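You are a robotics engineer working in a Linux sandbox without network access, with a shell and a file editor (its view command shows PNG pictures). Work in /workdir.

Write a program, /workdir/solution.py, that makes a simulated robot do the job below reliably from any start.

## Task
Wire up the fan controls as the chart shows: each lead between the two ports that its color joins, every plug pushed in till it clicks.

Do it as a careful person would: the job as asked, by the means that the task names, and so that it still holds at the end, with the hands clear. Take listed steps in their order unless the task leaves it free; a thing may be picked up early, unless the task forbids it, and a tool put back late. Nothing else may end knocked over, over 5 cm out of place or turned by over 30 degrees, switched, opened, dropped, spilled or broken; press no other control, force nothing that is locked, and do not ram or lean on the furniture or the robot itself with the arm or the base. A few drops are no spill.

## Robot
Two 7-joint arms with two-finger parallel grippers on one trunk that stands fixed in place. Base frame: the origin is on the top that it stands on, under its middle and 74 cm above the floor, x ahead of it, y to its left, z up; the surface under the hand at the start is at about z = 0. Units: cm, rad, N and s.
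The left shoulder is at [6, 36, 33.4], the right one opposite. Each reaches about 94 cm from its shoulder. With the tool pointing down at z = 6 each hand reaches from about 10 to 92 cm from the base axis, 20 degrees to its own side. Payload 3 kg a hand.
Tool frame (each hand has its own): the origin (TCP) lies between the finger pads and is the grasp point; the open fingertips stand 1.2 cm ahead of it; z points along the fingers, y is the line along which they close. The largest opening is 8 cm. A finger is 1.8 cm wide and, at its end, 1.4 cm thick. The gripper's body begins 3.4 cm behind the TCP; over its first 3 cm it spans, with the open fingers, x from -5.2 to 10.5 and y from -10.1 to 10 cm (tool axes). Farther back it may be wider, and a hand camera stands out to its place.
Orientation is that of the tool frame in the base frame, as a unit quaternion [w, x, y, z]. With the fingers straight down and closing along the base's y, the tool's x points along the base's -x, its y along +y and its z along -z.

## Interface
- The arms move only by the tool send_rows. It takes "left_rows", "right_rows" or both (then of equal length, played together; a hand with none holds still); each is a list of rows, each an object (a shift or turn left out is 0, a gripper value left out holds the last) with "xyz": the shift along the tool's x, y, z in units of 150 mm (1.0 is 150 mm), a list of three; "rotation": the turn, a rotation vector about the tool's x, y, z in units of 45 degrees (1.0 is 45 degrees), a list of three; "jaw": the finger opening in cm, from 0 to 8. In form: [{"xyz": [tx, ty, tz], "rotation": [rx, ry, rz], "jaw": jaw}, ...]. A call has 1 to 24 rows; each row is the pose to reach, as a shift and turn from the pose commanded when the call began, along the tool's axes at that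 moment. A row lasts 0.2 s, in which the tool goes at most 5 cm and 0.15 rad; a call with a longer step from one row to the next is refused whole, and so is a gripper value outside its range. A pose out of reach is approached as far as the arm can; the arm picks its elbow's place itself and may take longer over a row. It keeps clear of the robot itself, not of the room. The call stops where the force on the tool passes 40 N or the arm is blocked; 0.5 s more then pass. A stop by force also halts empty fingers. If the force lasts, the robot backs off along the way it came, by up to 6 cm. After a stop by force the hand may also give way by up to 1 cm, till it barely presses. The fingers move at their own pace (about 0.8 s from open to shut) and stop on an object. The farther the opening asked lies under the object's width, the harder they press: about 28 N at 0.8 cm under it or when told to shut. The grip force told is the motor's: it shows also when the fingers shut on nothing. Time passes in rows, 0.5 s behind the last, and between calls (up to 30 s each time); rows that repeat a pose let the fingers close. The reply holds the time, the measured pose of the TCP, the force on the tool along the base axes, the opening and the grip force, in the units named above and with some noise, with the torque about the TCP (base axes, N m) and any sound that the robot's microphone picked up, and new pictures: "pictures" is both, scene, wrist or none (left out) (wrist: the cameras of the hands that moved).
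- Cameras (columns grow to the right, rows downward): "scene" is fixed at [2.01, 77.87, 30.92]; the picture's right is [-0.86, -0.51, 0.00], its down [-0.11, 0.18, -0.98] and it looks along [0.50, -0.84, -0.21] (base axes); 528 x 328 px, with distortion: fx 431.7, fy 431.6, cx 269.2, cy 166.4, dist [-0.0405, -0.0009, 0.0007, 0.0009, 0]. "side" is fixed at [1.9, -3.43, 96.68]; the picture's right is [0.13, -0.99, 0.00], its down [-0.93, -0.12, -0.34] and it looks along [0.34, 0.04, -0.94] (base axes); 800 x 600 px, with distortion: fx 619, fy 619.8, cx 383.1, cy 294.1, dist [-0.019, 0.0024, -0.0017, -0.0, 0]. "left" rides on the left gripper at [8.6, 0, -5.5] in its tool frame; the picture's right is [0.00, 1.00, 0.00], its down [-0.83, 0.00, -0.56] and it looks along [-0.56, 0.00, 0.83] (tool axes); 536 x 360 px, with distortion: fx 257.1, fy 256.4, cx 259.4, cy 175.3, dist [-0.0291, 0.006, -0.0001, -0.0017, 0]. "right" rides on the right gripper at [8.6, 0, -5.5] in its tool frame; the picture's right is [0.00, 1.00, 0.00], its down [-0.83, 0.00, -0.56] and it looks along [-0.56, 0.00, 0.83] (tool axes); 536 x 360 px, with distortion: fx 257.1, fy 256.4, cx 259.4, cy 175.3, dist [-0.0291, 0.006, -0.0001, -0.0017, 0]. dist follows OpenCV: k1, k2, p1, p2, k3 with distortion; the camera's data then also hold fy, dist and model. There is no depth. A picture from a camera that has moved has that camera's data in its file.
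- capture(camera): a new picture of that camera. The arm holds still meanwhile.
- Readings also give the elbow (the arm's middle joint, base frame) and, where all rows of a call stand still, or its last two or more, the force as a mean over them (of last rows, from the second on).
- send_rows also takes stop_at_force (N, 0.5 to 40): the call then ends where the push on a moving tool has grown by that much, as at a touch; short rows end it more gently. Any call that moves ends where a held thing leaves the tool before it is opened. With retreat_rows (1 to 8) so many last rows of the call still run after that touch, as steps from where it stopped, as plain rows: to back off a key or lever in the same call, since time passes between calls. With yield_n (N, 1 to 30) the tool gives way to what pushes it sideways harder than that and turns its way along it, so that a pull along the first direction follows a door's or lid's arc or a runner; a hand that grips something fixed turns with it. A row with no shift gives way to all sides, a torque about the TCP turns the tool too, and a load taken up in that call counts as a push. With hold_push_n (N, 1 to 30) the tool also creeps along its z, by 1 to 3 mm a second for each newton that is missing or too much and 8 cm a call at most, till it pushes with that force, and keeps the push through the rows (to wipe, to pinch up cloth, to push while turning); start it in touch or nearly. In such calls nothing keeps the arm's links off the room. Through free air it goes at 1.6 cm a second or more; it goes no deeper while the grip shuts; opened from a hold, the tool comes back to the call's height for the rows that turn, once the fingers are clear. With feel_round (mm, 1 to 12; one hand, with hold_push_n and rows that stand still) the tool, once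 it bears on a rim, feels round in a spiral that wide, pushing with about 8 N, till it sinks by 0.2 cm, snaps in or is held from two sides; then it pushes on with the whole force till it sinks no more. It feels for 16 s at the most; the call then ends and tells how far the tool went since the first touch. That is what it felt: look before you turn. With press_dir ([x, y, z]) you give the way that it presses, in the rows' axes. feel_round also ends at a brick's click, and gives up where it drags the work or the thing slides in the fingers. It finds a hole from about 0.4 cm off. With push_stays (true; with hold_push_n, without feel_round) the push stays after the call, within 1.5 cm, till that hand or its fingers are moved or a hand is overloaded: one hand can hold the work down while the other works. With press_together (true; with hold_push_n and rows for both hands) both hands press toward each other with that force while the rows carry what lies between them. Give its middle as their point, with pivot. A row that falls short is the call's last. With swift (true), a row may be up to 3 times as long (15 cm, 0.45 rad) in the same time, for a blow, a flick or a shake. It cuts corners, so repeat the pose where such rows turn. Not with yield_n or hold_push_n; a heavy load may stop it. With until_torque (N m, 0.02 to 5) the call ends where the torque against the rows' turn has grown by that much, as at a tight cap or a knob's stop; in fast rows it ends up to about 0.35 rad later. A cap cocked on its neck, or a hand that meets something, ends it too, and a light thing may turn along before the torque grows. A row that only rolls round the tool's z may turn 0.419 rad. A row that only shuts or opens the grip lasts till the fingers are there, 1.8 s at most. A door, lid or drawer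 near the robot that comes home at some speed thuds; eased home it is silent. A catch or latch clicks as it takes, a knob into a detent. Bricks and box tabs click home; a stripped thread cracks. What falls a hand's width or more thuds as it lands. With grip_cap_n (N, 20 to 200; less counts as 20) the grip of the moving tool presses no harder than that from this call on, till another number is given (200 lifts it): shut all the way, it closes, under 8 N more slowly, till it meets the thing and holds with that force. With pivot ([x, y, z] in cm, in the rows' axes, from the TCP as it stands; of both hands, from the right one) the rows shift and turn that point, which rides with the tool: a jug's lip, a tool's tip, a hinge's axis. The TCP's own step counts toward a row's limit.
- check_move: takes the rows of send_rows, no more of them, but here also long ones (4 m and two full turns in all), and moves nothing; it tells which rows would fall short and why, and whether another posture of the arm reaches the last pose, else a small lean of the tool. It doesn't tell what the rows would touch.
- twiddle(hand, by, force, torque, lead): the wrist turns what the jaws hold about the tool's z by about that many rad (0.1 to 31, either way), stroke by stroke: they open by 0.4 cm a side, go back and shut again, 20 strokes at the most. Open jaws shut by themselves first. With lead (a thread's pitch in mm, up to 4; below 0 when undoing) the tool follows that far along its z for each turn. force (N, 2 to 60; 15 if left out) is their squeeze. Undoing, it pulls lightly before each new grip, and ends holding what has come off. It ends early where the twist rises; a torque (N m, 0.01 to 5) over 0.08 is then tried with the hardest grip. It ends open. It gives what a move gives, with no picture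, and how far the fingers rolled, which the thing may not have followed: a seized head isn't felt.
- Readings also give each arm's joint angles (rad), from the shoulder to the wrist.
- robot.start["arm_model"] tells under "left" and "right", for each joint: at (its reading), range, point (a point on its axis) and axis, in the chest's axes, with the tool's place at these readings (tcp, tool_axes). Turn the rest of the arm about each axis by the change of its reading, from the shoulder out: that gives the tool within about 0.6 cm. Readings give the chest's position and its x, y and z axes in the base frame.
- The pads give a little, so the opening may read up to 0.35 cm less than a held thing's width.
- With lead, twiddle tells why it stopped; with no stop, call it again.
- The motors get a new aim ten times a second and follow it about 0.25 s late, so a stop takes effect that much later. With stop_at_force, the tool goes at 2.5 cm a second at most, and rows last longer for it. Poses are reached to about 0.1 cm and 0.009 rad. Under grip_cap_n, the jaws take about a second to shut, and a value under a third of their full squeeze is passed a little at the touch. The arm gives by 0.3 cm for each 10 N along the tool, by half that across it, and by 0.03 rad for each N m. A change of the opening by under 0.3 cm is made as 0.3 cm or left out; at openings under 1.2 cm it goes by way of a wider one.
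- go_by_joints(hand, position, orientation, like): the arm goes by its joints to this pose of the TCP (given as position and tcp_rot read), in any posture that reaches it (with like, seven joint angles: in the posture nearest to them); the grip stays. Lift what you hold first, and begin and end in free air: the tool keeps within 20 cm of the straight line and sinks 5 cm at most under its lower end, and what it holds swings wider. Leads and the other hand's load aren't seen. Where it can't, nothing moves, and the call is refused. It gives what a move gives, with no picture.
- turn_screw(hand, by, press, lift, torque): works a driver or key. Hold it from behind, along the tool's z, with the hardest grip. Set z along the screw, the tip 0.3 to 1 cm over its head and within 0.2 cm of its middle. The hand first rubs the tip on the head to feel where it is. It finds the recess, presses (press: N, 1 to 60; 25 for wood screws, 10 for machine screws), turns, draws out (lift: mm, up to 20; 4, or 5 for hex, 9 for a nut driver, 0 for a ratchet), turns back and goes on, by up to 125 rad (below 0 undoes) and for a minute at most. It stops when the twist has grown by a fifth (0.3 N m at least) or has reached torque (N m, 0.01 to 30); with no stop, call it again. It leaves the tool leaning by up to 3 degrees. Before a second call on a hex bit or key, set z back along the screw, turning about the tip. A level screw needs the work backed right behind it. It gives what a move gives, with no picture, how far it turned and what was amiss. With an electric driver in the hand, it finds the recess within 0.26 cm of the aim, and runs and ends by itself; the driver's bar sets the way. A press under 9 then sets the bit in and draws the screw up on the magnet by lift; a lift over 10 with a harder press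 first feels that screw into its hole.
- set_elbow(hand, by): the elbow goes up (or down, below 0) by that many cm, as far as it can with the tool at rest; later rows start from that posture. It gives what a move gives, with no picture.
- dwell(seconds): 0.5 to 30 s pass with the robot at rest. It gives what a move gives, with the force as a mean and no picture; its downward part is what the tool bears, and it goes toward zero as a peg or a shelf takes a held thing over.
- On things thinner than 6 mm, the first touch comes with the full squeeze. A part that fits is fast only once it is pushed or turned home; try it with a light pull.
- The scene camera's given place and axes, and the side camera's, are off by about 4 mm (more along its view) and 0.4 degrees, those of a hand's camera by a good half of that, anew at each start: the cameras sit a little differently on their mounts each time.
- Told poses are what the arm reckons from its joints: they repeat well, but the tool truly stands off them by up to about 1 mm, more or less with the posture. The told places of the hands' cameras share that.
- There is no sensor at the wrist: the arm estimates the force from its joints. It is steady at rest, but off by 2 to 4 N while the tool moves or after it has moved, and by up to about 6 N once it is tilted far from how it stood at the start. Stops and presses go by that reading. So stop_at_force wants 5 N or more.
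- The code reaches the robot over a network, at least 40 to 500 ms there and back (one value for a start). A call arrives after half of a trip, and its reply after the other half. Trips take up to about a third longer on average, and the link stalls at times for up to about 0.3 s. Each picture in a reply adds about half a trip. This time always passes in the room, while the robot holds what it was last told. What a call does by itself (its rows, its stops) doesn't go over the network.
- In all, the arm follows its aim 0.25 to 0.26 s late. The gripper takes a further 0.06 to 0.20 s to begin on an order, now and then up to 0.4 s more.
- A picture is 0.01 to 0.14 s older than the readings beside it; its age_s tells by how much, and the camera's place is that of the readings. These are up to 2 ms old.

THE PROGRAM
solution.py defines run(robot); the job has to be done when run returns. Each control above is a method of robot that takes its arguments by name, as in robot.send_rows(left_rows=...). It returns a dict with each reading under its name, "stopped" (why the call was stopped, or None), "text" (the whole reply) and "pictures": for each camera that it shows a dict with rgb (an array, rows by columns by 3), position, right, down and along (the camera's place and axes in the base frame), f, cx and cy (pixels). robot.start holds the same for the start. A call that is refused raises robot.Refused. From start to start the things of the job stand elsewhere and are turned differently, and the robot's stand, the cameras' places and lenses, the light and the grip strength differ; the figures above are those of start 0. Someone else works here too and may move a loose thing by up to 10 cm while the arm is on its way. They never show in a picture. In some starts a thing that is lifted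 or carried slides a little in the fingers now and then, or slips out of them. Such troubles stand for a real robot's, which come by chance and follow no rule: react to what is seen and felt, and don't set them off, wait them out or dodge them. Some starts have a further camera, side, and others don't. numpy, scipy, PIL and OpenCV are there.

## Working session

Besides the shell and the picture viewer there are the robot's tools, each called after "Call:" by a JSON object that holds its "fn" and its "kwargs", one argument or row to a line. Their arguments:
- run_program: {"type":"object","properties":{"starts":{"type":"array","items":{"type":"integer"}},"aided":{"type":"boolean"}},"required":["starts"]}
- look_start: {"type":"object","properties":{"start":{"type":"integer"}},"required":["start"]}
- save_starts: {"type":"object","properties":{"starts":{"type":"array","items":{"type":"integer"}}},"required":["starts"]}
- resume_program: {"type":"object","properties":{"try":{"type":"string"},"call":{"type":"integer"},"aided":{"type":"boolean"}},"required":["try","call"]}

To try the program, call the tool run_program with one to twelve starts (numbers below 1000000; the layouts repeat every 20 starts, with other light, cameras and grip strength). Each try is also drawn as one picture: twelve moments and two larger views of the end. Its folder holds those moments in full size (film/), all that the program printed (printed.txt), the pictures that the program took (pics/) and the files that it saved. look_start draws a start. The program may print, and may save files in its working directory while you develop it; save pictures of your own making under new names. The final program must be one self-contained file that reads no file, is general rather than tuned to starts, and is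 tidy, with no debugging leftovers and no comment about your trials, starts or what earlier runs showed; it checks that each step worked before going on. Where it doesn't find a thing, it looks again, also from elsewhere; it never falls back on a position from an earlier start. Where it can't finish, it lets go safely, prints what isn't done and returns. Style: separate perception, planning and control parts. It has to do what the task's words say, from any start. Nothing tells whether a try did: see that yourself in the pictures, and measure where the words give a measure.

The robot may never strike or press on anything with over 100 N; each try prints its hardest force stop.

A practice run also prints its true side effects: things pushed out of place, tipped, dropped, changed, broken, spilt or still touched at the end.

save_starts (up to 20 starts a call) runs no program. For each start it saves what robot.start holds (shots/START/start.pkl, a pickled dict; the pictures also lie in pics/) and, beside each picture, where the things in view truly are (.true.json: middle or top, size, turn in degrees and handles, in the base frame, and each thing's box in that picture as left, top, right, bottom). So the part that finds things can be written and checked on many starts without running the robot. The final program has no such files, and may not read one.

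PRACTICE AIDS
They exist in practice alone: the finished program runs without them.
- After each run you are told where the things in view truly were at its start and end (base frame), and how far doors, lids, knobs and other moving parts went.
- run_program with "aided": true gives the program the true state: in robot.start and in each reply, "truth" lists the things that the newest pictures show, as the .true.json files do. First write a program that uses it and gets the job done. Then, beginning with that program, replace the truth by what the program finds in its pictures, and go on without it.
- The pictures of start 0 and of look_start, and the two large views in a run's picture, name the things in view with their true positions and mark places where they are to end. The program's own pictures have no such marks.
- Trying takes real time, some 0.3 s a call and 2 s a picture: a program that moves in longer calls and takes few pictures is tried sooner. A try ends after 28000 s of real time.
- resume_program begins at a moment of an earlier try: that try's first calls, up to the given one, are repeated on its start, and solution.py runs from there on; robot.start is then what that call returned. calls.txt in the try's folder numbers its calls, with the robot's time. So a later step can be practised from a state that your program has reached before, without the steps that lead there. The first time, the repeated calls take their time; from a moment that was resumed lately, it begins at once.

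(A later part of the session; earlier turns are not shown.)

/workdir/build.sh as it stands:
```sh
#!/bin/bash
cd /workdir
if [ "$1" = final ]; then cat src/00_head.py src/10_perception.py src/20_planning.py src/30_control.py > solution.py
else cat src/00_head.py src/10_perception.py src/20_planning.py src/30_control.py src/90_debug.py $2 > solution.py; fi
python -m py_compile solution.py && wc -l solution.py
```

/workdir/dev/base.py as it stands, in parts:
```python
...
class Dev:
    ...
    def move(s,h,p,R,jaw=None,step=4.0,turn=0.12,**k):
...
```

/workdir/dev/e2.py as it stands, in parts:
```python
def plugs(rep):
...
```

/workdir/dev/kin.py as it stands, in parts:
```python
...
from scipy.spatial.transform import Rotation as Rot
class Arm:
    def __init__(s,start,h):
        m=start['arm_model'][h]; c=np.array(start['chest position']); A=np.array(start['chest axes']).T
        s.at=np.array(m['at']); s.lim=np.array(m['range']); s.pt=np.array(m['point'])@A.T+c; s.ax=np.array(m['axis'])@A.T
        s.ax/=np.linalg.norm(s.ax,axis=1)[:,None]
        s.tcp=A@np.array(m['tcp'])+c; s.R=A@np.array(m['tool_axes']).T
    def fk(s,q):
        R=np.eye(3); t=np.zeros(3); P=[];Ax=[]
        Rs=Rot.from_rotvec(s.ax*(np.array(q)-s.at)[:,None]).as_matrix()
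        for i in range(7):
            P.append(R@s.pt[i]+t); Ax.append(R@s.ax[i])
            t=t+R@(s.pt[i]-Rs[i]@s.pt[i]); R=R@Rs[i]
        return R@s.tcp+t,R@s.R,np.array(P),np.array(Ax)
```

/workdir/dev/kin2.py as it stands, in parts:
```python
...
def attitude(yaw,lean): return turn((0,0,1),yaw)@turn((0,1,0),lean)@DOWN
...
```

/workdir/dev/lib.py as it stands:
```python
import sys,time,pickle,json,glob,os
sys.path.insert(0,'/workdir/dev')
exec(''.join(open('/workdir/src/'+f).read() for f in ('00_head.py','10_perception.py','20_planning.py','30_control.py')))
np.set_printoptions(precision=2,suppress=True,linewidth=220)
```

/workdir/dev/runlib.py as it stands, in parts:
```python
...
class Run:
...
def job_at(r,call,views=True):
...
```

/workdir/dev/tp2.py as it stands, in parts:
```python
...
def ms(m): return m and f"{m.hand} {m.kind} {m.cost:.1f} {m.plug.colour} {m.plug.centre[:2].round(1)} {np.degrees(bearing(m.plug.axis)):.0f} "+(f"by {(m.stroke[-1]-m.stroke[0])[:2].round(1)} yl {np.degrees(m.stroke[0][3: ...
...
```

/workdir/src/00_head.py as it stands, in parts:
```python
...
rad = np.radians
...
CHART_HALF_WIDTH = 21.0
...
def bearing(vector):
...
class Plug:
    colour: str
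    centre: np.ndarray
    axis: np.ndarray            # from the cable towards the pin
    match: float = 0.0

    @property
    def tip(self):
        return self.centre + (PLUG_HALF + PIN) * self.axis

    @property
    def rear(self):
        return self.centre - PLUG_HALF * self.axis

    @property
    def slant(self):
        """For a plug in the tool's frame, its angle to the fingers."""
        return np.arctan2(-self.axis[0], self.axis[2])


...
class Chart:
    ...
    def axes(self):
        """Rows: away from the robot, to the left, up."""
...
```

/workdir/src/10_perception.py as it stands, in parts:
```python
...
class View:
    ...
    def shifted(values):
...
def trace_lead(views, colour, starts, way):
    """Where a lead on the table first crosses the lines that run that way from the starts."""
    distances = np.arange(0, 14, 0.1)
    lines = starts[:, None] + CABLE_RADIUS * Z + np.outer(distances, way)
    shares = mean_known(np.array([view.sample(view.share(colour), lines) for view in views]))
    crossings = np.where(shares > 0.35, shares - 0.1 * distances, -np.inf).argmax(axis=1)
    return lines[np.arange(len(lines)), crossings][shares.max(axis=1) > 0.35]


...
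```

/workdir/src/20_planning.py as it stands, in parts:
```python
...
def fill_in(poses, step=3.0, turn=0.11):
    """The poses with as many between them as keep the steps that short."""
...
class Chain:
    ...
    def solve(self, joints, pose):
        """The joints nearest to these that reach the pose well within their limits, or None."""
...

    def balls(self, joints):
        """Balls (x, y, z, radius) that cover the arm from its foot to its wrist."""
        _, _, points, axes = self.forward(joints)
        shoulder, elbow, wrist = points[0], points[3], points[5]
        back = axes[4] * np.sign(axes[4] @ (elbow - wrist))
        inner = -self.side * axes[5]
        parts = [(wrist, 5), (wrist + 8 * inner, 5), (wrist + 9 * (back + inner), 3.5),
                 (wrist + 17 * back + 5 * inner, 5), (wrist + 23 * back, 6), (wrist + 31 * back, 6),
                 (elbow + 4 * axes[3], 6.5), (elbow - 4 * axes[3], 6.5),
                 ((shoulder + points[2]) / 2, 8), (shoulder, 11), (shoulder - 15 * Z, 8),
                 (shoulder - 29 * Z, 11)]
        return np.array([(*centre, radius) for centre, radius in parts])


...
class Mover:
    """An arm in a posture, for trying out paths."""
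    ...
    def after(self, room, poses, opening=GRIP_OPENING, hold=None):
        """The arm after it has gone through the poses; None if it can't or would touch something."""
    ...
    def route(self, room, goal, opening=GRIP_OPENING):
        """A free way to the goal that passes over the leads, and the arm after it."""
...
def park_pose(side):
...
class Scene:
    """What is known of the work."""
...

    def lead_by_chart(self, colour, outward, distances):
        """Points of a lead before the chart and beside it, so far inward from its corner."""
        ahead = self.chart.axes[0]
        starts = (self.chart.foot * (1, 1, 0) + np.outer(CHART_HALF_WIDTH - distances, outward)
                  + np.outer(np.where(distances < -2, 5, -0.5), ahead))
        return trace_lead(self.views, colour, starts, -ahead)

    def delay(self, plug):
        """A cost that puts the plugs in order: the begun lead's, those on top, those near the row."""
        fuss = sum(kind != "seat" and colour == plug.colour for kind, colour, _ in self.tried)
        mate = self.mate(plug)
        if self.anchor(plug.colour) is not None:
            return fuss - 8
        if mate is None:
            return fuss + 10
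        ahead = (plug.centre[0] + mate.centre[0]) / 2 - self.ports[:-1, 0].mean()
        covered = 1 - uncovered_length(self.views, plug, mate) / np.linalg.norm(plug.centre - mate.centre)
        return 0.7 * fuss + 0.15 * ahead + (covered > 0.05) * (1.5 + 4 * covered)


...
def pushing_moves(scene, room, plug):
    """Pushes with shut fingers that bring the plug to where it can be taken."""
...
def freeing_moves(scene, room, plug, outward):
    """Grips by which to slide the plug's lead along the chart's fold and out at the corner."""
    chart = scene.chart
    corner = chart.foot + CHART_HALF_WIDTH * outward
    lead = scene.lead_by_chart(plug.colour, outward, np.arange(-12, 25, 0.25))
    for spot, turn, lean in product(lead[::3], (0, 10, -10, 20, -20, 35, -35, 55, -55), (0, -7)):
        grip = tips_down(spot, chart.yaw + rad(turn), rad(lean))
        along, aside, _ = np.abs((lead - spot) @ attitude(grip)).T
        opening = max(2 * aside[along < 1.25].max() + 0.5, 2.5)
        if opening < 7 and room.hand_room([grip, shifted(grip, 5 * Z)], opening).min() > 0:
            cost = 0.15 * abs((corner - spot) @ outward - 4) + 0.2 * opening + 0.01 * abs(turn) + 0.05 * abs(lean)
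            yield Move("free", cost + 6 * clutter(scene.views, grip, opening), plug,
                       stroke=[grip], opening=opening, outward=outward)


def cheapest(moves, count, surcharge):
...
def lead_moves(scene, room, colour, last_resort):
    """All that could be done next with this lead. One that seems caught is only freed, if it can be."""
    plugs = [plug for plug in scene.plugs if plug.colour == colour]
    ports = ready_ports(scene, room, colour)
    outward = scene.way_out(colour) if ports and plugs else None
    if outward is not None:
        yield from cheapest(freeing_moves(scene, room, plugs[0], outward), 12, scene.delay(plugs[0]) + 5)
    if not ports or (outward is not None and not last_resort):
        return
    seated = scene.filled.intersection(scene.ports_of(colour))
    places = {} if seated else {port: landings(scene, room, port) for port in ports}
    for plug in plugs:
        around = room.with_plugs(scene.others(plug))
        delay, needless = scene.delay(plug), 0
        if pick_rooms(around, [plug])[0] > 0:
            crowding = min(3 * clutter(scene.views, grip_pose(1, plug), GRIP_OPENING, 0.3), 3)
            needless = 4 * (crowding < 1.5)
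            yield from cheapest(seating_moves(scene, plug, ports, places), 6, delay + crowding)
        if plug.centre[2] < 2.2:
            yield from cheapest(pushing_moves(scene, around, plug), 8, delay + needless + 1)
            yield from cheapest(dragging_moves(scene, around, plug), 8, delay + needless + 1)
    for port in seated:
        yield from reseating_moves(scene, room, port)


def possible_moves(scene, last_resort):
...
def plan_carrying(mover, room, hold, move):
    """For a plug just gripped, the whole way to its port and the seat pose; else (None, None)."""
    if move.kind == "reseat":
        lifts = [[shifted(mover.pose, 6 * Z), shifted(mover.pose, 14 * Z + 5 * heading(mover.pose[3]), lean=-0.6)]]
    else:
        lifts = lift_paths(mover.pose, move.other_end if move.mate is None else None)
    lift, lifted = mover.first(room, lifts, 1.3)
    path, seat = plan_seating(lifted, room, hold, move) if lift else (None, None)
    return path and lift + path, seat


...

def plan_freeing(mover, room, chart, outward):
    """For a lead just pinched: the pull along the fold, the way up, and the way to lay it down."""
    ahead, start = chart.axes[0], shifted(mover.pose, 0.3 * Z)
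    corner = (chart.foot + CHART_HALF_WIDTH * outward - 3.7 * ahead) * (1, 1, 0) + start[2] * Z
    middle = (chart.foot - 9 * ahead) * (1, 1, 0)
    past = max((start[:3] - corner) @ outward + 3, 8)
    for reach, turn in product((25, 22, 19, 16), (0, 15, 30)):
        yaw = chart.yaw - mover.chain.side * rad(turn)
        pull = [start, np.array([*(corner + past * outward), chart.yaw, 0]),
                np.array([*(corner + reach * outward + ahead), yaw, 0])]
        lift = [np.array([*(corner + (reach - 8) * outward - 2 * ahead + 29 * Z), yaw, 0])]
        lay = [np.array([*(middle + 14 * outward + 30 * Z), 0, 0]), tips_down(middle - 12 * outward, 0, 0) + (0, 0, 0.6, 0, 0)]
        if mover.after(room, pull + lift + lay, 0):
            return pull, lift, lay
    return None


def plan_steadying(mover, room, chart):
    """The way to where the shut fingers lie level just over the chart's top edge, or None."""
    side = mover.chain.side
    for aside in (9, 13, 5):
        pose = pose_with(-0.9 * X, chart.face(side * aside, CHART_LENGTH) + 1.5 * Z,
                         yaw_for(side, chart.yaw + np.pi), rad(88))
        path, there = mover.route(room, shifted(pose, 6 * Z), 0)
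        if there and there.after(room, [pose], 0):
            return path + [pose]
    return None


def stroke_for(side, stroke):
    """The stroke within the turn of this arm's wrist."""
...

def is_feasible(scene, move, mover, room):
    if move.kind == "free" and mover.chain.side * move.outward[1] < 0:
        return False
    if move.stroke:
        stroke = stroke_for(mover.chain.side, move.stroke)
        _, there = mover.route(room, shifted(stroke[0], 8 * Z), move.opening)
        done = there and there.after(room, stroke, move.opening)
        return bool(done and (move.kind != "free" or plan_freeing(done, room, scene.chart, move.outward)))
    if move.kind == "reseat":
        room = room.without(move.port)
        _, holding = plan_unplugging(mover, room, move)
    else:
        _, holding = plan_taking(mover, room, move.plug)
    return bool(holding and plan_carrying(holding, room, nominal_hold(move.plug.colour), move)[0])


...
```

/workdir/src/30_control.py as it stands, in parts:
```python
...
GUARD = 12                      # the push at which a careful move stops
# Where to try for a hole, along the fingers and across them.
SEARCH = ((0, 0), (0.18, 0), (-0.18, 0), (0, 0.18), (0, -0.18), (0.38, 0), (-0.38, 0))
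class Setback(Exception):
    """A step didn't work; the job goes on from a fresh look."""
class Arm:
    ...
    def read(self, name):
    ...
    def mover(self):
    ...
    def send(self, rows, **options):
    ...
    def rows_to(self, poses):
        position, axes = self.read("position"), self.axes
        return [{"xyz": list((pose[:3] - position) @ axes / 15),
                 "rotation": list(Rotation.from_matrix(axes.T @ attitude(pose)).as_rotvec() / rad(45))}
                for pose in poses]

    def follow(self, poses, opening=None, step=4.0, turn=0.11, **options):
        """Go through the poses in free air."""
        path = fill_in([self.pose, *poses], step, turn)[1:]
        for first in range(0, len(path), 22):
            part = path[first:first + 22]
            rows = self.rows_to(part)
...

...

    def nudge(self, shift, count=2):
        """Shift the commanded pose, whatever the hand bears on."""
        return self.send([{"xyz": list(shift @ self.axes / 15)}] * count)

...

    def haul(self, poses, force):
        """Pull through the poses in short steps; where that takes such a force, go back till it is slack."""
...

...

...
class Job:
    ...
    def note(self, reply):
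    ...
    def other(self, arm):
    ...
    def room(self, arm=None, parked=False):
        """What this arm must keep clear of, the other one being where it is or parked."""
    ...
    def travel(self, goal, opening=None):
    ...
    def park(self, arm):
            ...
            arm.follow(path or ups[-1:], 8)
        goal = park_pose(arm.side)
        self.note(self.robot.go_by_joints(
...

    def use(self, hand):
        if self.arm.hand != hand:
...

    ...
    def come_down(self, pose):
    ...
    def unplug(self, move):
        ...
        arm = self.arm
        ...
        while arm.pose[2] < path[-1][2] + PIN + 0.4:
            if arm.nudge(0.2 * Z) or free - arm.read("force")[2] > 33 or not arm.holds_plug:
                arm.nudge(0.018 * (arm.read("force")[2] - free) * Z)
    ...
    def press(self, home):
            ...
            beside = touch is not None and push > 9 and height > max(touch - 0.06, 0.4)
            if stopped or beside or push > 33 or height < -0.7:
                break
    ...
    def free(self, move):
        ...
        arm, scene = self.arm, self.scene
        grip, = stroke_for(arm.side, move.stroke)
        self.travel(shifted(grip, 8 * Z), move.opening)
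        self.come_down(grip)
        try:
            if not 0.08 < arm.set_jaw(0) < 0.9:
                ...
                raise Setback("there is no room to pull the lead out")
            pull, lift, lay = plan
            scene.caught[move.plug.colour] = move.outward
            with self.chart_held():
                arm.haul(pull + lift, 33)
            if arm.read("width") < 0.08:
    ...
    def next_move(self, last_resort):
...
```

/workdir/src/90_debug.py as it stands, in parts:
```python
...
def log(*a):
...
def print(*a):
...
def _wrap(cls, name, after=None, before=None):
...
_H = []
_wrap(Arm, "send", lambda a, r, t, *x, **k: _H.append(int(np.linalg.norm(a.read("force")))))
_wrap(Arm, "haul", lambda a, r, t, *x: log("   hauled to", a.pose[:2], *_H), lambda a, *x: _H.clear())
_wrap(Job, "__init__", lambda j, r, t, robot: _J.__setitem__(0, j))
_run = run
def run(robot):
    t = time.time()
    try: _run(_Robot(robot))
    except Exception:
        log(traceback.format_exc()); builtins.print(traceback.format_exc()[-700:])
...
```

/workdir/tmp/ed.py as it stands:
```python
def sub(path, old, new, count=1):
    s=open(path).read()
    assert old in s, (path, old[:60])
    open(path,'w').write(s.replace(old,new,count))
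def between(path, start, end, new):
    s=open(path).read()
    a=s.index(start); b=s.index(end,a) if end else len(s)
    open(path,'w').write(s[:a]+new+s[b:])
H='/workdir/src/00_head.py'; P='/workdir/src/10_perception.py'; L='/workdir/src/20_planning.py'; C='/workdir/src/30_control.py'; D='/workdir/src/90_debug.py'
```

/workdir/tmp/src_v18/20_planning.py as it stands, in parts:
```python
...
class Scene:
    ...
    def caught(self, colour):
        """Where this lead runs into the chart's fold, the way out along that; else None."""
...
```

```bash
cd /workdir/tmp && cat > e8.py <<'E'
from ed import *
between(C,'    def haul(self','    @property\n    def holds_plug','''    def haul(self, poses):
        """Pull a lead through the poses in short steps. If it is stuck, go back down till it is slack."""
        def step(start, end):
            shift, turn = (end - start)[:3] @ attitude(start), Rotation.from_matrix(attitude(start).T @ attitude(end))
            stopped = self.send([row(part * shift, part * turn.as_rotvec()) for part in (0.5, 1)])
            return np.inf if stopped else np.linalg.norm(self.read("force") - free)

        free, path = self.read("force"), fill_in([self.pose, *poses], step=1.0, turn=0.05)
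        low = path[:, 2] < 4
        for index in range(1, len(path)):
            if step(path[index - 1], path[index]) > (HARDEST if low[index] else GUARD):
                for back in range(index, 0, -1):
                    if step(path[back], path[back - 1]) < 5 and low[back]:
                        break
                raise Setback("the lead is stuck")

''')
sub(C,'arm.haul(pull + lift, 33)','arm.haul(pull + lift)')
sub(C,'''# Where to try''','''HARDEST = 33                    # the most that is put into a push or a pull
# Where to try''')
sub(C,'''class Arm:''','''def row(shift, turn=(0, 0, 0)):
    """A shift and a turn along the tool's axes, in the robot's units."""
    return {"xyz": list(np.divide(shift, 15)), "rotation": list(np.divide(turn, rad(45)))}


class Arm:''')
between(C,'''        return [{"xyz": list((pose[:3] - position)''','''    def follow''','''        return [row((pose[:3] - position) @ axes, Rotation.from_matrix(axes.T @ attitude(pose)).as_rotvec())
                for pose in poses]

''')
sub(C,'''return self.send([{"xyz": list(shift @ self.axes / 15)}] * count)''','''return self.send([row(shift @ self.axes)] * count)''')
sub(C,'[2] > 33 or','[2] > HARDEST or')
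sub(C,'push > 33 or','push > HARDEST or')
sub(D,'''_wrap(Arm, "send", lambda a, r, t, *x, **k: _H.append(int(np.linalg.norm(a.read("force")))))
_wrap(Arm, "haul", lambda a, r, t, *x: log("   hauled to", a.pose[:2], *_H), lambda a, *x: _H.clear())
''','''_wrap(Arm, "send", lambda a, r, t, *x, **k: _H.append(int(np.linalg.norm(a.read("force")))))
_haul = Arm.haul
def _haul2(a, poses):
    _H.clear(); o = a.job.other(a); log("   haul", a.pose[:2], [p[:3] for p in poses], "helper", o.read("force"), "w", a.read("width"))
    try: _haul(a, poses)
    finally: log("   hauled to", a.pose[:3], "helper", o.read("force"), "w", a.read("width"), *_H)
Arm.haul = _haul2
''')
E
python e8.py && cd .. && ./build.sh && cat > dev/mkresume.py <<'E'
from runlib import *
import base64, zlib
out={}
for a in sys.argv[1:]:
    name,c=a.split(':'); r=Run(name); c=min(r.states,key=lambda k:abs(k-int(c))); st=r.states[c]
    cams={p['hand']:(p['mount'],p['args'][3]) for p in r.d['pics'] if p['mount'] is not None}
    out[round(st['readings']['right_position'][0]+st['ports'].sum(),2)]=dict(start=r.d['start'],state=st,cams=cams,name=name,call=c)
    print(name,c,file=sys.stderr)
blob=base64.b64encode(zlib.compress(pickle.dumps(list(out.values()))))
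print(f'''
import base64, zlib
_RES = pickle.loads(zlib.decompress(base64.b64decode({blob!r})))
def _ready(j):
    d = _PICK[0]; st = d["state"]; j.readings = dict(j.readings); j.readings.update(st["readings"]); j.arm = j.arms[st["hand"]]
    for h, (m, t) in d["cams"].items(): j.arms[h].mount, j.arms[h].tint = m, t
    j.scene = Scene(st["ports"], st["wiring"], Chart(*st["chart"]), set(st["filled"]), [], [], st["setbacks"])
    log("RESUMED", d["name"], d["call"])
Job.get_ready = _ready
_PICK = [None]; _run0 = run
def run(robot):
    rep = robot.dwell(seconds=0.5); p = np.array(robot.capture(camera="scene")["pictures"]["scene"]["position"])
    d = _PICK[0] = min(_RES, key=lambda d: np.linalg.norm(d["start"]["pictures"]["scene"]["position"] - p))
    class R:
        start = dict(d["start"]); Refused = robot.Refused
        def __getattr__(s, n): return getattr(robot, n)
    _run0(R())
''')
E
cd dev && python mkresume.py 022_start0:369 022_start1:394 022_start2:368 022_start11:322 > ../tmp/resume.py && cat > /tmp/h.py <<'E'
import sys; sys.path.insert(0,'/workdir/dev')
from tp2 import *
for name,c in (('022_start0',369),('022_start0',446),('022_start1',394),('022_start1',460),('022_start1',521),('022_start2',368),('022_start2',443),('022_start11',322)):
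    r=Run(name); c=min(r.states,key=lambda k:abs(k-c)); j=job_at(r,c); j.scene.tried=[]; j.scene.plugs=list(filter(j.scene.is_plausible,j.scene.plugs))
    if c==521: j.scene.caught['black']=-j.scene.chart.axes[1]
    t=time.time(); m=j.next_move(False)
    if m is None or m.kind!='free': print(name,c,ms(m)); continue
    arm=j.arms[m.hand]; room=j.room(arm,parked=True); st=stroke_for(arm.side,m.stroke)
    _,there=arm.mover.route(room,shifted(st[0],8*Z),m.opening); there=there.after(room,st,m.opening)
    pull,lift,lay=plan_freeing(there,room,j.scene.chart,m.outward)
    print(name,c,'%.1fs'%(time.time()-t),m.hand,'op %.1f'%m.opening,st[0].round(2),'corner',(j.scene.chart.foot+21*m.outward).round(1),'\n   ',pull[-1].round(1),lift[0].round(1),lay[-1].round(1))
E
python /tmp/h.py
```

```text
2042 solution.py
022_start0 369 1.2s right op 5.1 [51.37  3.41  1.38 -0.19 -0.12] corner [53.6 -9.9  0.2] 
    [ 50.4 -34.9   1.7  -0.    0. ] [ 47.5 -26.8  30.7  -0.    0. ] [45.2 23.3  1.9  0.   0. ]
022_start0 446 1.5s right op 2.7 [ 53.69 -17.64   1.28   1.03   0.  ] corner [ 55.8 -13.7   0.2] 
    [ 54.8 -38.9   1.6   0.1   0. ] [ 51.3 -31.1  30.6   0.1   0. ] [44.6 18.6  1.9  0.   0. ]
022_start1 394 2.7s right op 2.5 [ 56.04 -28.4    1.28  -0.32   0.  ] corner [ 53.5 -16.5   0.2] 
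    [ 51.5 -41.5   1.6   0.    0. ] [ 48.3 -33.6  30.6   0.    0. ] [43.5 16.2  1.9  0.   0. ]
022_start1 460 1.0s right op 2.5 [ 48.13 -28.86   1.28   0.98   0.  ] corner [ 53.7 -16.7   0.2] 
    [ 51.6 -41.8   1.6   0.    0. ] [ 48.5 -33.9  30.6   0.    0. ] [43.9 16.   1.9  0.   0. ]
022_start1 521 0.5s right op 2.9 [ 54.27 -25.54   1.38   1.07  -0.12] corner [ 54.9 -21.6   0.2] 
    [ 54.7 -43.7   1.7   0.6   0. ] [ 50.8 -36.1  30.7   0.6   0. ] [42.4 10.2  1.9  0.   0. ]
022_start2 368 1.9s right op 4.5 [50.24 -1.67  1.38 -0.36 -0.12] corner [ 53.2 -16.8   0.2] 
    [ 50.3 -35.7   1.7  -0.    0. ] [ 47.4 -27.7  30.7  -0.    0. ] [44.6 16.3  1.9  0.   0. ]
022_start2 443 2.2s right op 2.5 [ 51.64 -21.84   1.28   0.66   0.  ] corner [ 54.8 -18.4   0.2] 
    [ 53.3 -43.5   1.6   0.6   0. ] [ 49.9 -35.7  30.6   0.6   0. ] [44.1 14.1  1.9  0.   0. ]
022_start11 322 2.1s right op 3.5 [51.11 -7.31  1.28  0.05  0.  ] corner [ 54.9 -14.6   0.2] 
    [ 53.3 -39.7   1.6   0.    0. ] [ 50.  -31.9  30.6   0.    0. ] [44.3 17.9  1.9  0.   0. ]022_start0 369
022_start1 394
022_start2 368
022_start11 322
```

```bash
cd /workdir/tmp && cat > e9.py <<'E'
from ed import *
between(L,'    def lead_by_chart','    def delay(self','''    def lead_by_chart(self, colour, outward, distances):
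        """Points of a lead before the chart, at those distances from its corner."""
        starts = self.chart.foot * (1, 1, 0) + np.outer(CHART_HALF_WIDTH - distances, outward)
        return trace_lead(self.views, colour, starts, -self.chart.axes[0])

''')
sub(P,'distances = np.arange(0, 14, 0.1)','distances = np.arange(0.5, 9, 0.1)')
sub(L,'''    for spot, turn, lean in product(lead[::3], (0,''','''    spots = [spot for spot in lead[::3] if all(np.linalg.norm(spot - each.centre) > 3.5 for each in scene.plugs)]
    for spot, turn, lean in product(spots, (0,''')
E
python e9.py && cd .. && python /tmp/h.py && ./build.sh x tmp/resume.py && for s in 0:369 1:394 2:368 11:322; do sed -n "${s#*:}p" runs/022_start${s%:*}/calls.txt; done; head -3 runs/022_start0/calls.txt
```

```text
022_start0 369 0.9s right op 5.1 [51.37  3.41  1.38 -0.19 -0.12] corner [53.6 -9.9  0.2] 
    [ 50.4 -34.9   1.7  -0.    0. ] [ 47.5 -26.8  30.7  -0.    0. ] [45.2 23.3  1.9  0.   0. ]
022_start0 446 1.4s right op 2.7 [ 53.69 -17.64   1.28   1.03   0.  ] corner [ 55.8 -13.7   0.2] 
    [ 54.8 -38.9   1.6   0.1   0. ] [ 51.3 -31.1  30.6   0.1   0. ] [44.6 18.6  1.9  0.   0. ]
022_start1 394 None
022_start1 460 None
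022_start1 521 0.9s right op 3.4 [ 54.23 -25.51   1.38   0.72  -0.12] corner [ 54.9 -21.6   0.2] 
    [ 54.7 -43.7   1.7   0.6   0. ] [ 50.8 -36.1  30.7   0.6   0. ] [42.4 10.2  1.9  0.   0. ]
022_start2 368 1.4s right op 4.5 [50.24 -1.67  1.38 -0.36 -0.12] corner [ 53.2 -16.8   0.2] 
    [ 50.3 -35.7   1.7  -0.    0. ] [ 47.4 -27.7  30.7  -0.    0. ] [44.6 16.3  1.9  0.   0. ]
022_start2 443 2.3s right op 2.5 [ 51.64 -21.84   1.28   0.66   0.  ] corner [ 54.8 -18.4   0.2] 
    [ 53.3 -43.5   1.6   0.6   0. ] [ 49.9 -35.7  30.6   0.6   0. ] [44.1 14.1  1.9  0.   0. ]
022_start11 322 2.2s right op 3.5 [51.11 -7.31  1.28  0.05  0.  ] corner [ 54.9 -14.6   0.2] 
    [ 53.3 -39.7   1.6   0.    0. ] [ 50.  -31.9  30.6   0.    0. ] [44.3 17.9  1.9  0.   0. ]
2059 solution.py
369 925.0 s capture
394 956.6 s capture
368 955.4 s capture
322 803.2 s capture
1 0.8 s send_rows
2 3.4 s go_by_joints
3 4.7 s send_rows
```

```bash
cd /workdir && cat > /tmp/h2.py <<'E'
import sys; sys.path.insert(0,'/workdir/dev')
from tp2 import *
for name,c in (('022_start1',394),('022_start1',460)):
    r=Run(name); c=min(r.states,key=lambda k:abs(k-c)); j=job_at(r,c); j.scene.tried=[]; s=j.scene
    arm=j.arms['right']; room=j.room(arm,parked=True); print(arm.read('joint angles'))
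    for m in possible_moves(s,False):
        st=stroke_for(arm.side,m.stroke)
        _,there=arm.mover.route(room,shifted(st[0],8*Z),m.opening); there=there and there.after(room,st,m.opening)
        print(ms(m),st[0].round(1),there and (there.joints.round(2),arm.chain.balls(there.joints)[7].round(0)))
    print(s.chart.foot, s.chart.yaw)
    if there:
      for turn in (0,30,60):
        J=there.joints
        for p in fill_in([there.pose,np.array([50,-24,1.6,0,0]),np.array([51,-38,1.6,rad(turn),0])]): J=arm.chain.solve(J,p)
        print(turn,J.round(2),arm.chain.balls(J)[7].round(0))
E
python /tmp/h2.py
```

```text
[-0.01 -1.23 -0.06  2.45 -0.07  1.92 -0.05]
 free 16.4 black [49.   8.2] 100 by [0. 0.] yl [-18.  -7.] op 6.5 [49.7  4.2  1.4 -0.3 -0.1] (array([ 0.1 ,  0.83,  0.64,  1.97, -1.05,  0.65,  1.78]), array([ 35., -31.,  48.,   6.]))
[52.83  4.52  0.25] 0.03071779483510019
0 [-0.85  0.59  0.64  2.43 -1.02  0.4   0.69] [ 24. -54.  55.   6.]
30 [-0.93  0.63  0.71  2.42 -1.09  0.45  0.2 ] [ 23. -55.  54.   6.]
60 [-1.    0.67  0.77  2.41 -1.15  0.5  -0.29] [ 23. -57.  53.   6.]
[0.43 0.55 0.43 1.49 0.34 1.39 1.08]
 free 11.1 black [ 57.2 -25.7] -92 by [0. 0.] yl [11.  0.] op 2.5 [ 52.5 -22.8   1.3   0.2   0. ] (array([ 0.15,  0.5 ,  0.1 ,  2.4 , -0.19,  0.25,  0.22]), array([ 29., -36.,  57.,   6.]))
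 free 11.2 black [ 57.2 -25.7] -92 by [0. 0.] yl [21.  0.] op 2.5 [ 52.5 -22.8   1.3   0.4   0. ] (array([ 0.14,  0.5 ,  0.1 ,  2.4 , -0.2 ,  0.25,  0.05]), array([ 29., -36.,  57.,   6.]))
 free 11.4 black [ 57.2 -25.7] -92 by [0. 0.] yl [36.  0.] op 2.5 [ 52.5 -22.8   1.3   0.6   0. ] (array([ 0.13,  0.5 ,  0.11,  2.4 , -0.21,  0.25, -0.2 ]), array([ 29., -36.,  57.,   6.]))
 free 11.5 black [ 57.2 -25.7] -92 by [0. 0.] yl [11. -7.] op 2.5 [ 52.3 -22.8   1.4   0.2  -0.1] (array([ 0.21,  0.5 ,  0.02,  2.47, -0.26,  0.05,  0.29]), array([ 29., -35.,  57.,   6.]))
 free 11.5 black [ 57.2 -25.7] -92 by [0. 0.] yl [36.  0.] op 2.5 [ 50.9 -23.5   1.3   0.6   0. ] (array([ 0.14,  0.47,  0.1 ,  2.46, -0.21,  0.22, -0.21]), array([ 28., -36.,  58.,   6.]))
 free 11.6 black [ 57.2 -25.7] -92 by [0. 0.] yl [56.  0.] op 2.5 [ 52.5 -22.8   1.3   1.    0. ] (array([ 0.12,  0.5 ,  0.12,  2.4 , -0.23,  0.25, -0.54]), array([ 29., -36.,  57.,   6.]))
 free 11.6 black [ 57.2 -25.7] -92 by [0. 0.] yl [21. -7.] op 2.5 [ 52.3 -22.8   1.4   0.4  -0.1] (array([ 0.19,  0.5 ,  0.05,  2.47, -0.16,  0.05,  0.02]), array([ 29., -35.,  57.,   6.]))
 free 11.7 black [ 57.2 -25.7] -92 by [0. 0.] yl [56.  0.] op 2.5 [ 50.9 -23.5   1.3   1.    0. ] (array([ 0.13,  0.48,  0.1 ,  2.46, -0.22,  0.22, -0.55]), array([ 28., -36.,  58.,   6.]))
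 free 11.7 black [ 57.2 -25.7] -92 by [0. 0.] yl [36. -7.] op 2.5 [ 52.4 -22.8   1.4   0.6  -0.1] (array([ 0.15,  0.5 ,  0.1 ,  2.47, -0.02,  0.06, -0.37]), array([ 29., -36.,  57.,   6.]))
 free 11.8 black [ 57.2 -25.7] -92 by [0. 0.] yl [36. -7.] op 2.5 [ 50.8 -23.6   1.4   0.6  -0.1] (array([ 0.15,  0.47,  0.1 ,  2.53,  0.02,  0.03, -0.42]), array([ 28., -36.,  58.,   6.]))
 free 11.9 black [ 57.2 -25.7] -92 by [0. 0.] yl [56. -7.] op 2.5 [ 52.4 -22.9   1.4   1.   -0.1] (array([ 0.11,  0.5 ,  0.15,  2.46,  0.1 ,  0.1 , -0.85]), array([ 29., -36.,  57.,   6.]))
 free 12.0 black [ 57.2 -25.7] -92 by [0. 0.] yl [56. -7.] op 2.5 [ 50.8 -23.7   1.4   1.   -0.1] (array([ 0.11,  0.47,  0.15,  2.51,  0.17,  0.07, -0.91]), array([ 28., -36.,  57.,   6.]))
[53.22  4.27  0.25] 0.024609142453120035
0 [ 0.26  0.46 -0.22  2.5   0.45  0.22 -0.38] [ 27. -36.  59.   6.]
30 [ 0.14  0.45 -0.13  2.51  0.28  0.2  -0.78] [ 27. -38.  59.   6.]
60 [ 0.02  0.44 -0.05  2.51  0.1   0.19 -1.17] [ 27. -40.  59.   6.]
```

```bash
cd /workdir/tmp && cat > e10.py <<'E'
from ed import *
between(L,'def plan_freeing','def plan_steadying','''def plan_pinching(mover, room, move):
    """The arm high over a lead to be freed, its elbow upright, and the arm at the grip; else (None, None)."""
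    grip, = stroke_for(mover.chain.side, move.stroke)
    over = shifted(grip, 30 * Z - 4 * X)
    joints = mover.chain.upright(over)
    if joints is None:
        return None, None
    ready = Mover(mover.chain, joints, over)
    return ready, ready.after(room, [shifted(grip, 8 * Z), grip], move.opening)


def plan_freeing(mover, room, chart, outward):
    """For a lead just pinched: the way along the fold and up, and the way to lay it down. Or None."""
    def beside(past, before, height=0.0, yaw=chart.yaw):
        place = chart.foot + (CHART_HALF_WIDTH + past) * outward - before * chart.axes[0]
        return np.array([*place[:2], start[2] + height, yaw, 0])

    start = shifted(mover.pose, 0.3 * Z)
    lay = [beside(-7, 9, 29), beside(-33, 9, 0.3)]
    for reach, turn in product((25, 22, 19, 16), rad((0, 20))):
        yaw = chart.yaw - mover.chain.side * turn
        pull = [pose for pose in (beside(4.5, 3.7), beside(7.5, 1.5), beside(reach, 1.5, yaw=yaw))
                if (pose - start)[:3] @ outward > 2]
        pull = [start, *pull, beside(reach - 8, 5, 29, yaw)]
        if mover.after(room, pull + lay, 0):
            return pull, lay
    return None


''')
between(L,'def is_feasible','    if move.kind == "reseat":\n        room = room.without','''def is_feasible(scene, move, mover, room):
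    if move.kind == "free":
        _, pinching = plan_pinching(mover, room, move)
        return bool(mover.chain.side * move.outward[1] > 0 and pinching
                    and plan_freeing(pinching, room, scene.chart, move.outward))
    if move.stroke:
        stroke = stroke_for(mover.chain.side, move.stroke)
        _, there = mover.route(room, shifted(stroke[0], 8 * Z), move.opening)
        return bool(there and there.after(room, stroke, move.opening))
''')
sub(L,'''    def balls(self, joints):''','''    def upright(self, pose):
        """The joints that reach the pose with the elbow over the line from shoulder to hand, or None."""
        swing = bearing(pose[:3] - self.points[0])
        return self.solve(np.array([swing, 0.2, 0, 1.8, 0, 1.1, swing - pose[3]]), pose)

    def balls(self, joints):''')
sub(C,'''        grip, = stroke_for(arm.side, move.stroke)
        self.travel(shifted(grip, 8 * Z), move.opening)
        self.come_down(grip)
''','''        ready, pinching = plan_pinching(arm.mover, self.room(), move)
        self.travel(ready.pose, move.opening)
        arm.swing_to(ready.pose, ready.joints)
        arm.follow([shifted(pinching.pose, 8 * Z)])
        self.come_down(pinching.pose)
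''')
sub(C,'pull, lift, lay = plan','pull, lay = plan')
sub(C,'arm.haul(pull + lift)','arm.haul(pull)')
between(C,'''        goal = park_pose(arm.side)''','''    def use(''','''        arm.swing_to(park_pose(arm.side), arm.chain.rest)

''')
sub(C,'''    def nudge(self''','''    def swing_to(self, pose, joints):
        """Go to the pose by the joints, ending in a posture like that one."""
        self.job.note(self.job.robot.go_by_joints(
            hand=self.hand, position=list(pose[:3]), like=list(joints),
            orientation=list(np.roll(Rotation.from_matrix(attitude(pose)).as_quat(), 1))))

    def nudge(self''')
sub(L,'if opening < 7 and','if opening < 7.6 and')
E
python e10.py && cd .. && cat > /tmp/h.py <<'E'
import sys; sys.path.insert(0,'/workdir/dev')
from tp2 import *
for name,c in (('022_start0',369),('022_start0',446),('022_start1',394),('022_start1',460),('022_start1',521),('022_start2',368),('022_start2',443),('022_start11',322)):
    r=Run(name); c=min(r.states,key=lambda k:abs(k-c)); j=job_at(r,c); j.scene.tried=[]; j.scene.plugs=list(filter(j.scene.is_plausible,j.scene.plugs))
    if c==521: j.scene.caught['black']=-j.scene.chart.axes[1]
    t=time.time(); m=j.next_move(False)
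    if m is None or m.kind!='free': print(name,c,ms(m)); continue
    arm=j.arms[m.hand]; room=j.room(arm,parked=True)
    ready,there=plan_pinching(arm.mover,room,m)
    pull,lay=plan_freeing(there,room,j.scene.chart,m.outward)
    print(name,c,'%.1fs'%(time.time()-t),m.hand,'op %.1f'%m.opening,there.pose.round(2),'corner',(j.scene.chart.foot+21*m.outward).round(1),len(list(possible_moves(j.scene,False))),'\n   ',pull[-2].round(1),lay[-1].round(1),ready.joints)
E
python /tmp/h.py; ./build.sh x tmp/resume.py
```

```text
022_start0 369 0.9s right op 5.1 [51.37  3.41  1.38 -0.19 -0.12] corner [53.6 -9.9  0.2] 12 
    [ 51.6 -34.9   1.7  -0.    0. ] [45.2 23.3  2.  -0.   0. ] [ 0.79  0.05 -0.01  2.07 -0.12  0.95  1.05]
022_start0 446 1.4s right op 2.7 [ 53.69 -17.64   1.28   1.03   0.  ] corner [ 55.8 -13.7   0.2] 12 
    [ 56.  -38.8   1.6   0.1   0. ] [44.6 18.6  1.9  0.1  0. ] [ 0.4  -0.2  -0.    2.35 -0.    1.   -0.63]
022_start1 394 0.7s right op 7.1 [49.82  0.47  1.38 -0.32 -0.12] corner [ 53.5 -16.5   0.2] 3 
    [ 52.7 -41.5   1.7   0.    0. ] [43.5 16.2  2.   0.   0. ] [ 0.78 -0.03 -0.01  2.17 -0.13  0.95  1.16]
022_start1 460 0.5s right op 2.5 [ 52.48 -22.75   1.28   0.2    0.  ] corner [ 53.7 -16.7   0.2] 12 
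    [ 52.8 -41.7   1.6   0.    0. ] [43.9 16.   1.9  0.   0. ] [ 0.3  -0.29 -0.    2.44  0.    1.    0.1 ]
022_start1 521 0.8s right op 3.4 [ 54.23 -25.51   1.38   0.72  -0.12] corner [ 54.9 -21.6   0.2] 10 
    [ 55.5 -40.6   1.7   0.1   0. ] [42.4 10.2  2.   0.1  0. ] [ 0.22 -0.32 -0.01  2.49  0.08  0.87 -0.55]
022_start2 368 0.6s right op 5.7 [50.42 -2.45  1.38 -0.19 -0.12] corner [ 53.2 -16.8   0.2] 12 
    [ 51.4 -41.7   1.7  -0.    0. ] [44.6 16.3  2.  -0.   0. ] [ 0.72 -0.08 -0.    2.24 -0.12  0.92  0.98]
022_start2 443 1.6s right op 2.5 [ 51.64 -21.84   1.28   0.66   0.  ] corner [ 54.8 -18.4   0.2] 12 
    [ 54.4 -40.5   1.6   0.1   0. ] [44.1 14.1  1.9  0.1  0. ] [ 0.33 -0.31  0.    2.45 -0.    1.   -0.33]
022_start11 322 2.0s right op 3.5 [51.11 -7.31  1.28  0.05  0.  ] corner [ 54.9 -14.6   0.2] 12 
    [ 54.5 -39.7   1.6   0.    0. ] [44.3 17.9  1.9  0.   0. ] [ 0.61 -0.12 -0.    2.26  0.    1.    0.56]
2082 solution.py
```

```bash
cd /workdir/tmp && cat > e11.py <<'E'
from ed import *
sub(L,'''    if outward is not None:
        yield from cheapest(freeing_moves(scene, room, plugs[0], outward), 12, scene.delay(plugs[0]) + 5)
''','''    if outward is not None:
        plug = min(plugs, key=lambda plug: plug.centre[0])
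        yield from cheapest(freeing_moves(scene, room, plug, outward), 12, scene.delay(plug) + 5)
        if scene.fuss(colour) < 2:      # a push makes room for the pinch
            yield from cheapest(pushing_moves(scene, room, plug), 8, scene.delay(plug) + 15)
''')
sub(L,'''    def delay(self, plug):''','''    def fuss(self, colour):
        """How many moves this lead has taken that seated nothing."""
        return sum(entry[0] != "seat" and entry[1] == colour for entry in self.tried)

    def delay(self, plug):''')
sub(L,'''        fuss = sum(kind != "seat" and colour == plug.colour for kind, colour, _ in self.tried)
        mate = self.mate(plug)
''','''        fuss, mate = self.fuss(plug.colour), self.mate(plug)
''')
E
python e11.py; cd ..; ./build.sh x tmp/resume.py
```

```text
2088 solution.py
```

Call:
{"fn": "resume_program", "kwargs": {
  "try": "022_start0",
  "call": 369,
  "aided": true
}}

```text
start 0: the program ran to its end; ended at 1375 s after 221 calls; force stops 0; side effects: none; picture: runs/023_start0/film.png
truly, at the start (base frame, cm): blue lead middle [34.1, 5.0, 0.3]; blue plug middle [35.3, 23.1, 0.6], turned 176.0 degrees; blue plug middle [33.0, -13.2, 0.6], turned -3.0 degrees; green lead middle [38.2, -1.2, 0.3]; green plug middle [37.4, 17.0, 0.6], turned -178.0 degrees; green plug middle [39.0, -19.4, 0.6], turned 3.0 degrees; red lead middle [43.5, 7.7, 0.3]; red plug middle [45.1, 25.8, 0.6], turned 174.0 degrees; red plug middle [42.0, -10.5, 0.6], turned -4.0 degrees; yellow lead middle [44.5, 0.3, 0.3]; yellow plug middle [45.1, 18.4, 0.6], turned 177.0 degrees; yellow plug middle [44.1, -17.9, 0.6], turned -1.0 degrees; black lead middle [53.2, 0.5, 0.4]; black plug middle [48.8, 17.9, 0.6], turned -169.0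 degrees; black plug middle [57.7, -16.8, 0.7], turned 1.0 degrees; wiring chart middle [63.4, 10.7, 13.3], turned -92.0 degrees
truly, at the end (base frame, cm): blue lead middle [21.5, 2.4, 12.2]; blue plug middle [26.0, 7.5, 4.8], turned -160.0 degrees; blue plug middle [26.0, -0.5, 4.7], turned -24.0 degrees; green lead middle [32.2, -16.0, 7.2]; green plug middle [38.8, -26.5, 4.7], turned -141.0 degrees; green plug middle [26.0, -10.5, 4.7], turned -16.0 degrees; red lead middle [20.7, 21.9, 10.8]; red plug middle [26.0, 26.5, 4.7], turned 169.0 degrees; red plug middle [25.9, 17.5, 4.8], turned -86.0 degrees; yellow lead middle [20.8, -21.2, 7.0]; yellow plug middle [26.0, -24.5, 4.8], turned -159.0 degrees; yellow plug middle [26.1, -15.5, 4.7], turned 118.0 degrees; black lead middle [26.8, 4.9, 8.8]; black plug middle [26.0, 12.5, 4.7], turned -31.0 degrees; black plug middle [26.1, -5.5, 4.7], turned -27.0 degrees
[219] All five leads are plugged in.
real 675 s, cpu 27 s
```

```bash
cd /workdir && cut -c1-420 runs/023_start0/dbg.txt | head -40
```

```text
[0] RESUMED 022_start0 369
[8] SURVEY right t=940 cpu 3.6 filled [0, 1, 3, 4, 6, 7, 8, 9] chart [53.91 11.09] -1.2 views [4, 6, 8]
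[8]     black [48.85 18.02  0.55] yaw 103 dip -7 m 0.87
[8]     black [ 57.66 -16.62   0.77] yaw -89 dip -4 m 0.84
[8]     seated: [('blu', [26.0, 7.5, 4.8], 1), ('blu', [26.0, -0.5, 4.7], 0), ('gre', [38.9, -26.5, 4.7], 1), ('gre', [26.0, -10.5, 4.7], 0), ('red', [26.0, 26.5, 4.7], 1), ('red', [25.9, 17.5, 4.8], 3), ('yel', [26.0, -24.5, 4.8], 2), ('yel', [26.1, -15.5, 4.7], 2)]
[8] MOVE cpu 1.1 right cost 15.3 black [48.85 18.02  0.55] yaw 103 dip -7 m 0.87 -> free [0. 0.] [-11.25  -7.  ] open 5.1
[28]    haul [51.1   4.16] [array([51.11,  4.16,  1.63]), array([ 49.65, -14.33,   1.63]), array([ 51.79, -17.37,   1.63]), array([ 51.41, -34.87,   1.63]), array([ 48.08, -26.79,  30.63])] helper [-11.4   2.8  27.6] w 0.32
[101]    hauled to [ 48.23 -26.77  30.77] helper [-6.6 -3.1 26.4] w 0.27 1 0 1 1 2 3 2 2 1 2 2 3 8 15 20 24 25 26 27 28 22 23 12 12 25 5 12 18 25 29 10 14 1 1 1 1 2 0 1 2 1 1 0 0 1 1 2 1 0 1 0 2 2 2 2 3 2 3 3 3 2 2 1 1 1 1 1 1 1 2 1 0 0
[117] SURVEY right t=1125 cpu 2.5 filled [0, 1, 3, 4, 6, 7, 8, 9] chart [54.97  9.44] 3.1 views [113, 115, 117]
[117]     black [51.06  3.69  0.63] yaw -62 dip 0 m 0.89
[117]     black [38.26 12.66  0.49] yaw -113 dip -1 m 0.86
[117]     seated: []
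[117] MOVE cpu 2.5 left cost 4.3 black [38.26 12.66  0.49] yaw -113 dip -1 m 0.86 -> port 2 seat end [44.3  -3.87  0.65] mate [51.06  3.69  0.63]
[122]    refind black [38.21 12.65  0.65] yaw -114 dip 0 m 0.83  err [ 0.11  0.15 -0.05] true dip 0
[124]    refind black [38.11 12.6   0.65] yaw -113 dip -0 m 0.71  err [ 0.01  0.1  -0.05] true dip 0
[137]    hole [25.94 12.62] shift [-0.16  0.09]
[139]    hold [-0.43  0.04  1.01] th 77 m 0.80 prior [-0.33  1.  ] 72 w 1.18 yl [15. 72.] true [-0.44 -0.03  1.04] tilt 3
[150]    heard snap stopped 
[152]    press True at [26.82 12.81] grip 27.6: 1.10/0 1.01/0 0.85/3 0.73/5 0.62/6 0.56/10 0.45/13 0.26/10 0.09/10 0.04/12 0.04/7
[162] SURVEY left t=1246 cpu 4.2 filled [0, 1, 2, 3, 4, 6, 7, 8, 9] chart [54.85  9.53] 2.9 views [158, 160, 162]
[162]     black [34.94  1.3   0.48] yaw -56 dip -2 m 0.83
[162]     seated: [('bla', [26.0, 12.5, 4.7], 1)]
[162] MOVE cpu 1.1 left cost -3.6 black [34.94  1.3   0.48] yaw -56 dip -2 m 0.83 -> drag [ 6.41 -3.  ] [-57.13   0.  ] open 2.4
[164]    refind black [34.91  1.3   0.65] yaw -56 dip -0 m 0.82  err [-0.09  0.1  -0.05] true dip 1
[179] SURVEY left t=1288 cpu 4.0 filled [0, 1, 2, 3, 4, 6, 7, 8, 9] chart [54.85  9.61] 2.6 views [175, 177, 179]
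[179]     black [37.9   2.21  0.56] yaw -60 dip 1 m 0.83
[179]     seated: []
[179] MOVE cpu 1.8 left cost -6.0 black [37.9   2.21  0.56] yaw -60 dip 1 m 0.83 -> port 5 seat end [25.94 12.62  7.  ] mate None
[181]    refind black [37.89  2.2   0.65] yaw -60 dip 0 m 0.80  err [-0.11  0.1  -0.15] true dip 6
[183]    refind black [37.82  2.16  0.65] yaw -61 dip -0 m 0.74  err [-0.18  0.06 -0.15] true dip 6
[191]    hole [25.96 -5.41] shift [-0.14  0.05]
[193]    hold [-0.36 -0.01  1.09] th 71 m 0.75 prior [-0.35  1.11] 72 w 1.2 yl [ 0. 72.] true [-0.36 -0.04  1.11] tilt 3
[205]    heard snap stopped 
[207]    press True at [26.95 -5.44] grip 27.7: 1.16/2 0.96/3 0.87/4 0.76/5 0.68/7 0.57/9 0.51/11 0.42/14 0.24/13 0.15/13 0.04/15 0.05/8
[217] SURVEY left t=1369 cpu 0.3 filled [0, 1, 2, 3, 4, 5, 6, 7, 8, 9] chart [54.85  9.53] 2.9 views [213, 215, 217]
[217]     seated: [('gre', [38.8, -26.5, 4.7], 1), ('bla', [26.1, -5.5, 4.7], 2)]
[219] PRINT All five leads are plugged in.
[219] END [('blu', [26.0, 7.5, 4.8]), ('blu', [26.0, -0.5, 4.7]), ('gre', [38.8, -26.5, 4.7]), ('gre', [26.0, -10.5, 4.7]), ('red', [26.0, 26.5, 4.7]), ('red', [25.9, 17.5, 4.8]), ('yel', [26.0, -24.5, 4.8]), ('yel', [26.1, -15.5, 4.7]), ('bla', [26.0, 12.5, 4.7]), ('bla', [26.1, -5.5, 4.7])]
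```

Call:
{"fn": "resume_program", "kwargs": {
  "try": "022_start1",
  "call": 394,
  "aided": true
}}

```text
start 1: the program ran to its end; ended at 1523 s after 284 calls; force stops 0; side effects: none; picture: runs/024_start1/film.png
truly, at the start (base frame, cm): blue lead middle [40.0, -6.1, 0.3]; blue plug middle [34.6, 11.1, 0.6], turned -168.0 degrees; blue plug middle [46.2, -23.1, 0.6], turned 18.0 degrees; green lead middle [36.8, 8.8, 0.3]; green plug middle [34.6, 26.9, 0.6], turned -173.0 degrees; green plug middle [39.2, -9.2, 0.7], turned -3.0 degrees; red lead middle [41.2, -0.4, 0.4]; red plug middle [42.5, 17.7, 0.6], turned 176.0 degrees; red plug middle [40.6, -18.6, 0.6], turned -4.0 degrees; yellow lead middle [42.4, 5.7, 0.4]; yellow plug middle [39.9, 23.6, 0.6], turned -178.0 degrees; yellow plug middle [44.9, -12.2, 0.6], turned 4.0 degrees; black lead middle [52.4, -9.7, 0.4]; black plug middle [49.0, 8.1, 0.7], turned 10.0 degrees; black plug middle [55.3, -27.4, 0.6], turned -177.0 degrees; wiring chart middle [62.3, 4.7, 13.3], turned -88.0 degrees
truly, at the end (base frame, cm): blue lead middle [19.8, 3.2, 10.2]; blue plug middle [26.0, 7.5, 4.7], turned -172.0 degrees; blue plug middle [25.9, -0.5, 4.8], turned -27.0 degrees; green lead middle [29.4, -21.6, 8.9]; green plug middle [38.8, -26.4, 4.7], turned -121.0 degrees; green plug middle [26.0, -10.5, 4.8], turned 114.0 degrees; red lead middle [21.9, 24.0, 12.4]; red plug middle [26.0, 26.5, 4.7], turned -139.0 degrees; red plug middle [26.0, 17.5, 4.7], turned -34.0 degrees; yellow lead middle [21.2, -21.0, 6.3]; yellow plug middle [26.0, -24.5, 4.7], turned -161.0 degrees; yellow plug middle [26.1, -15.5, 4.8], turned 127.0 degrees; black lead middle [26.1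, 5.7, 9.2]; black plug middle [26.0, 12.5, 4.8], turned -67.0 degrees; black plug middle [26.0, -5.5, 4.7], turned -153.0 degrees
[282] All five leads are plugged in.
real 753 s, cpu 36 s
```

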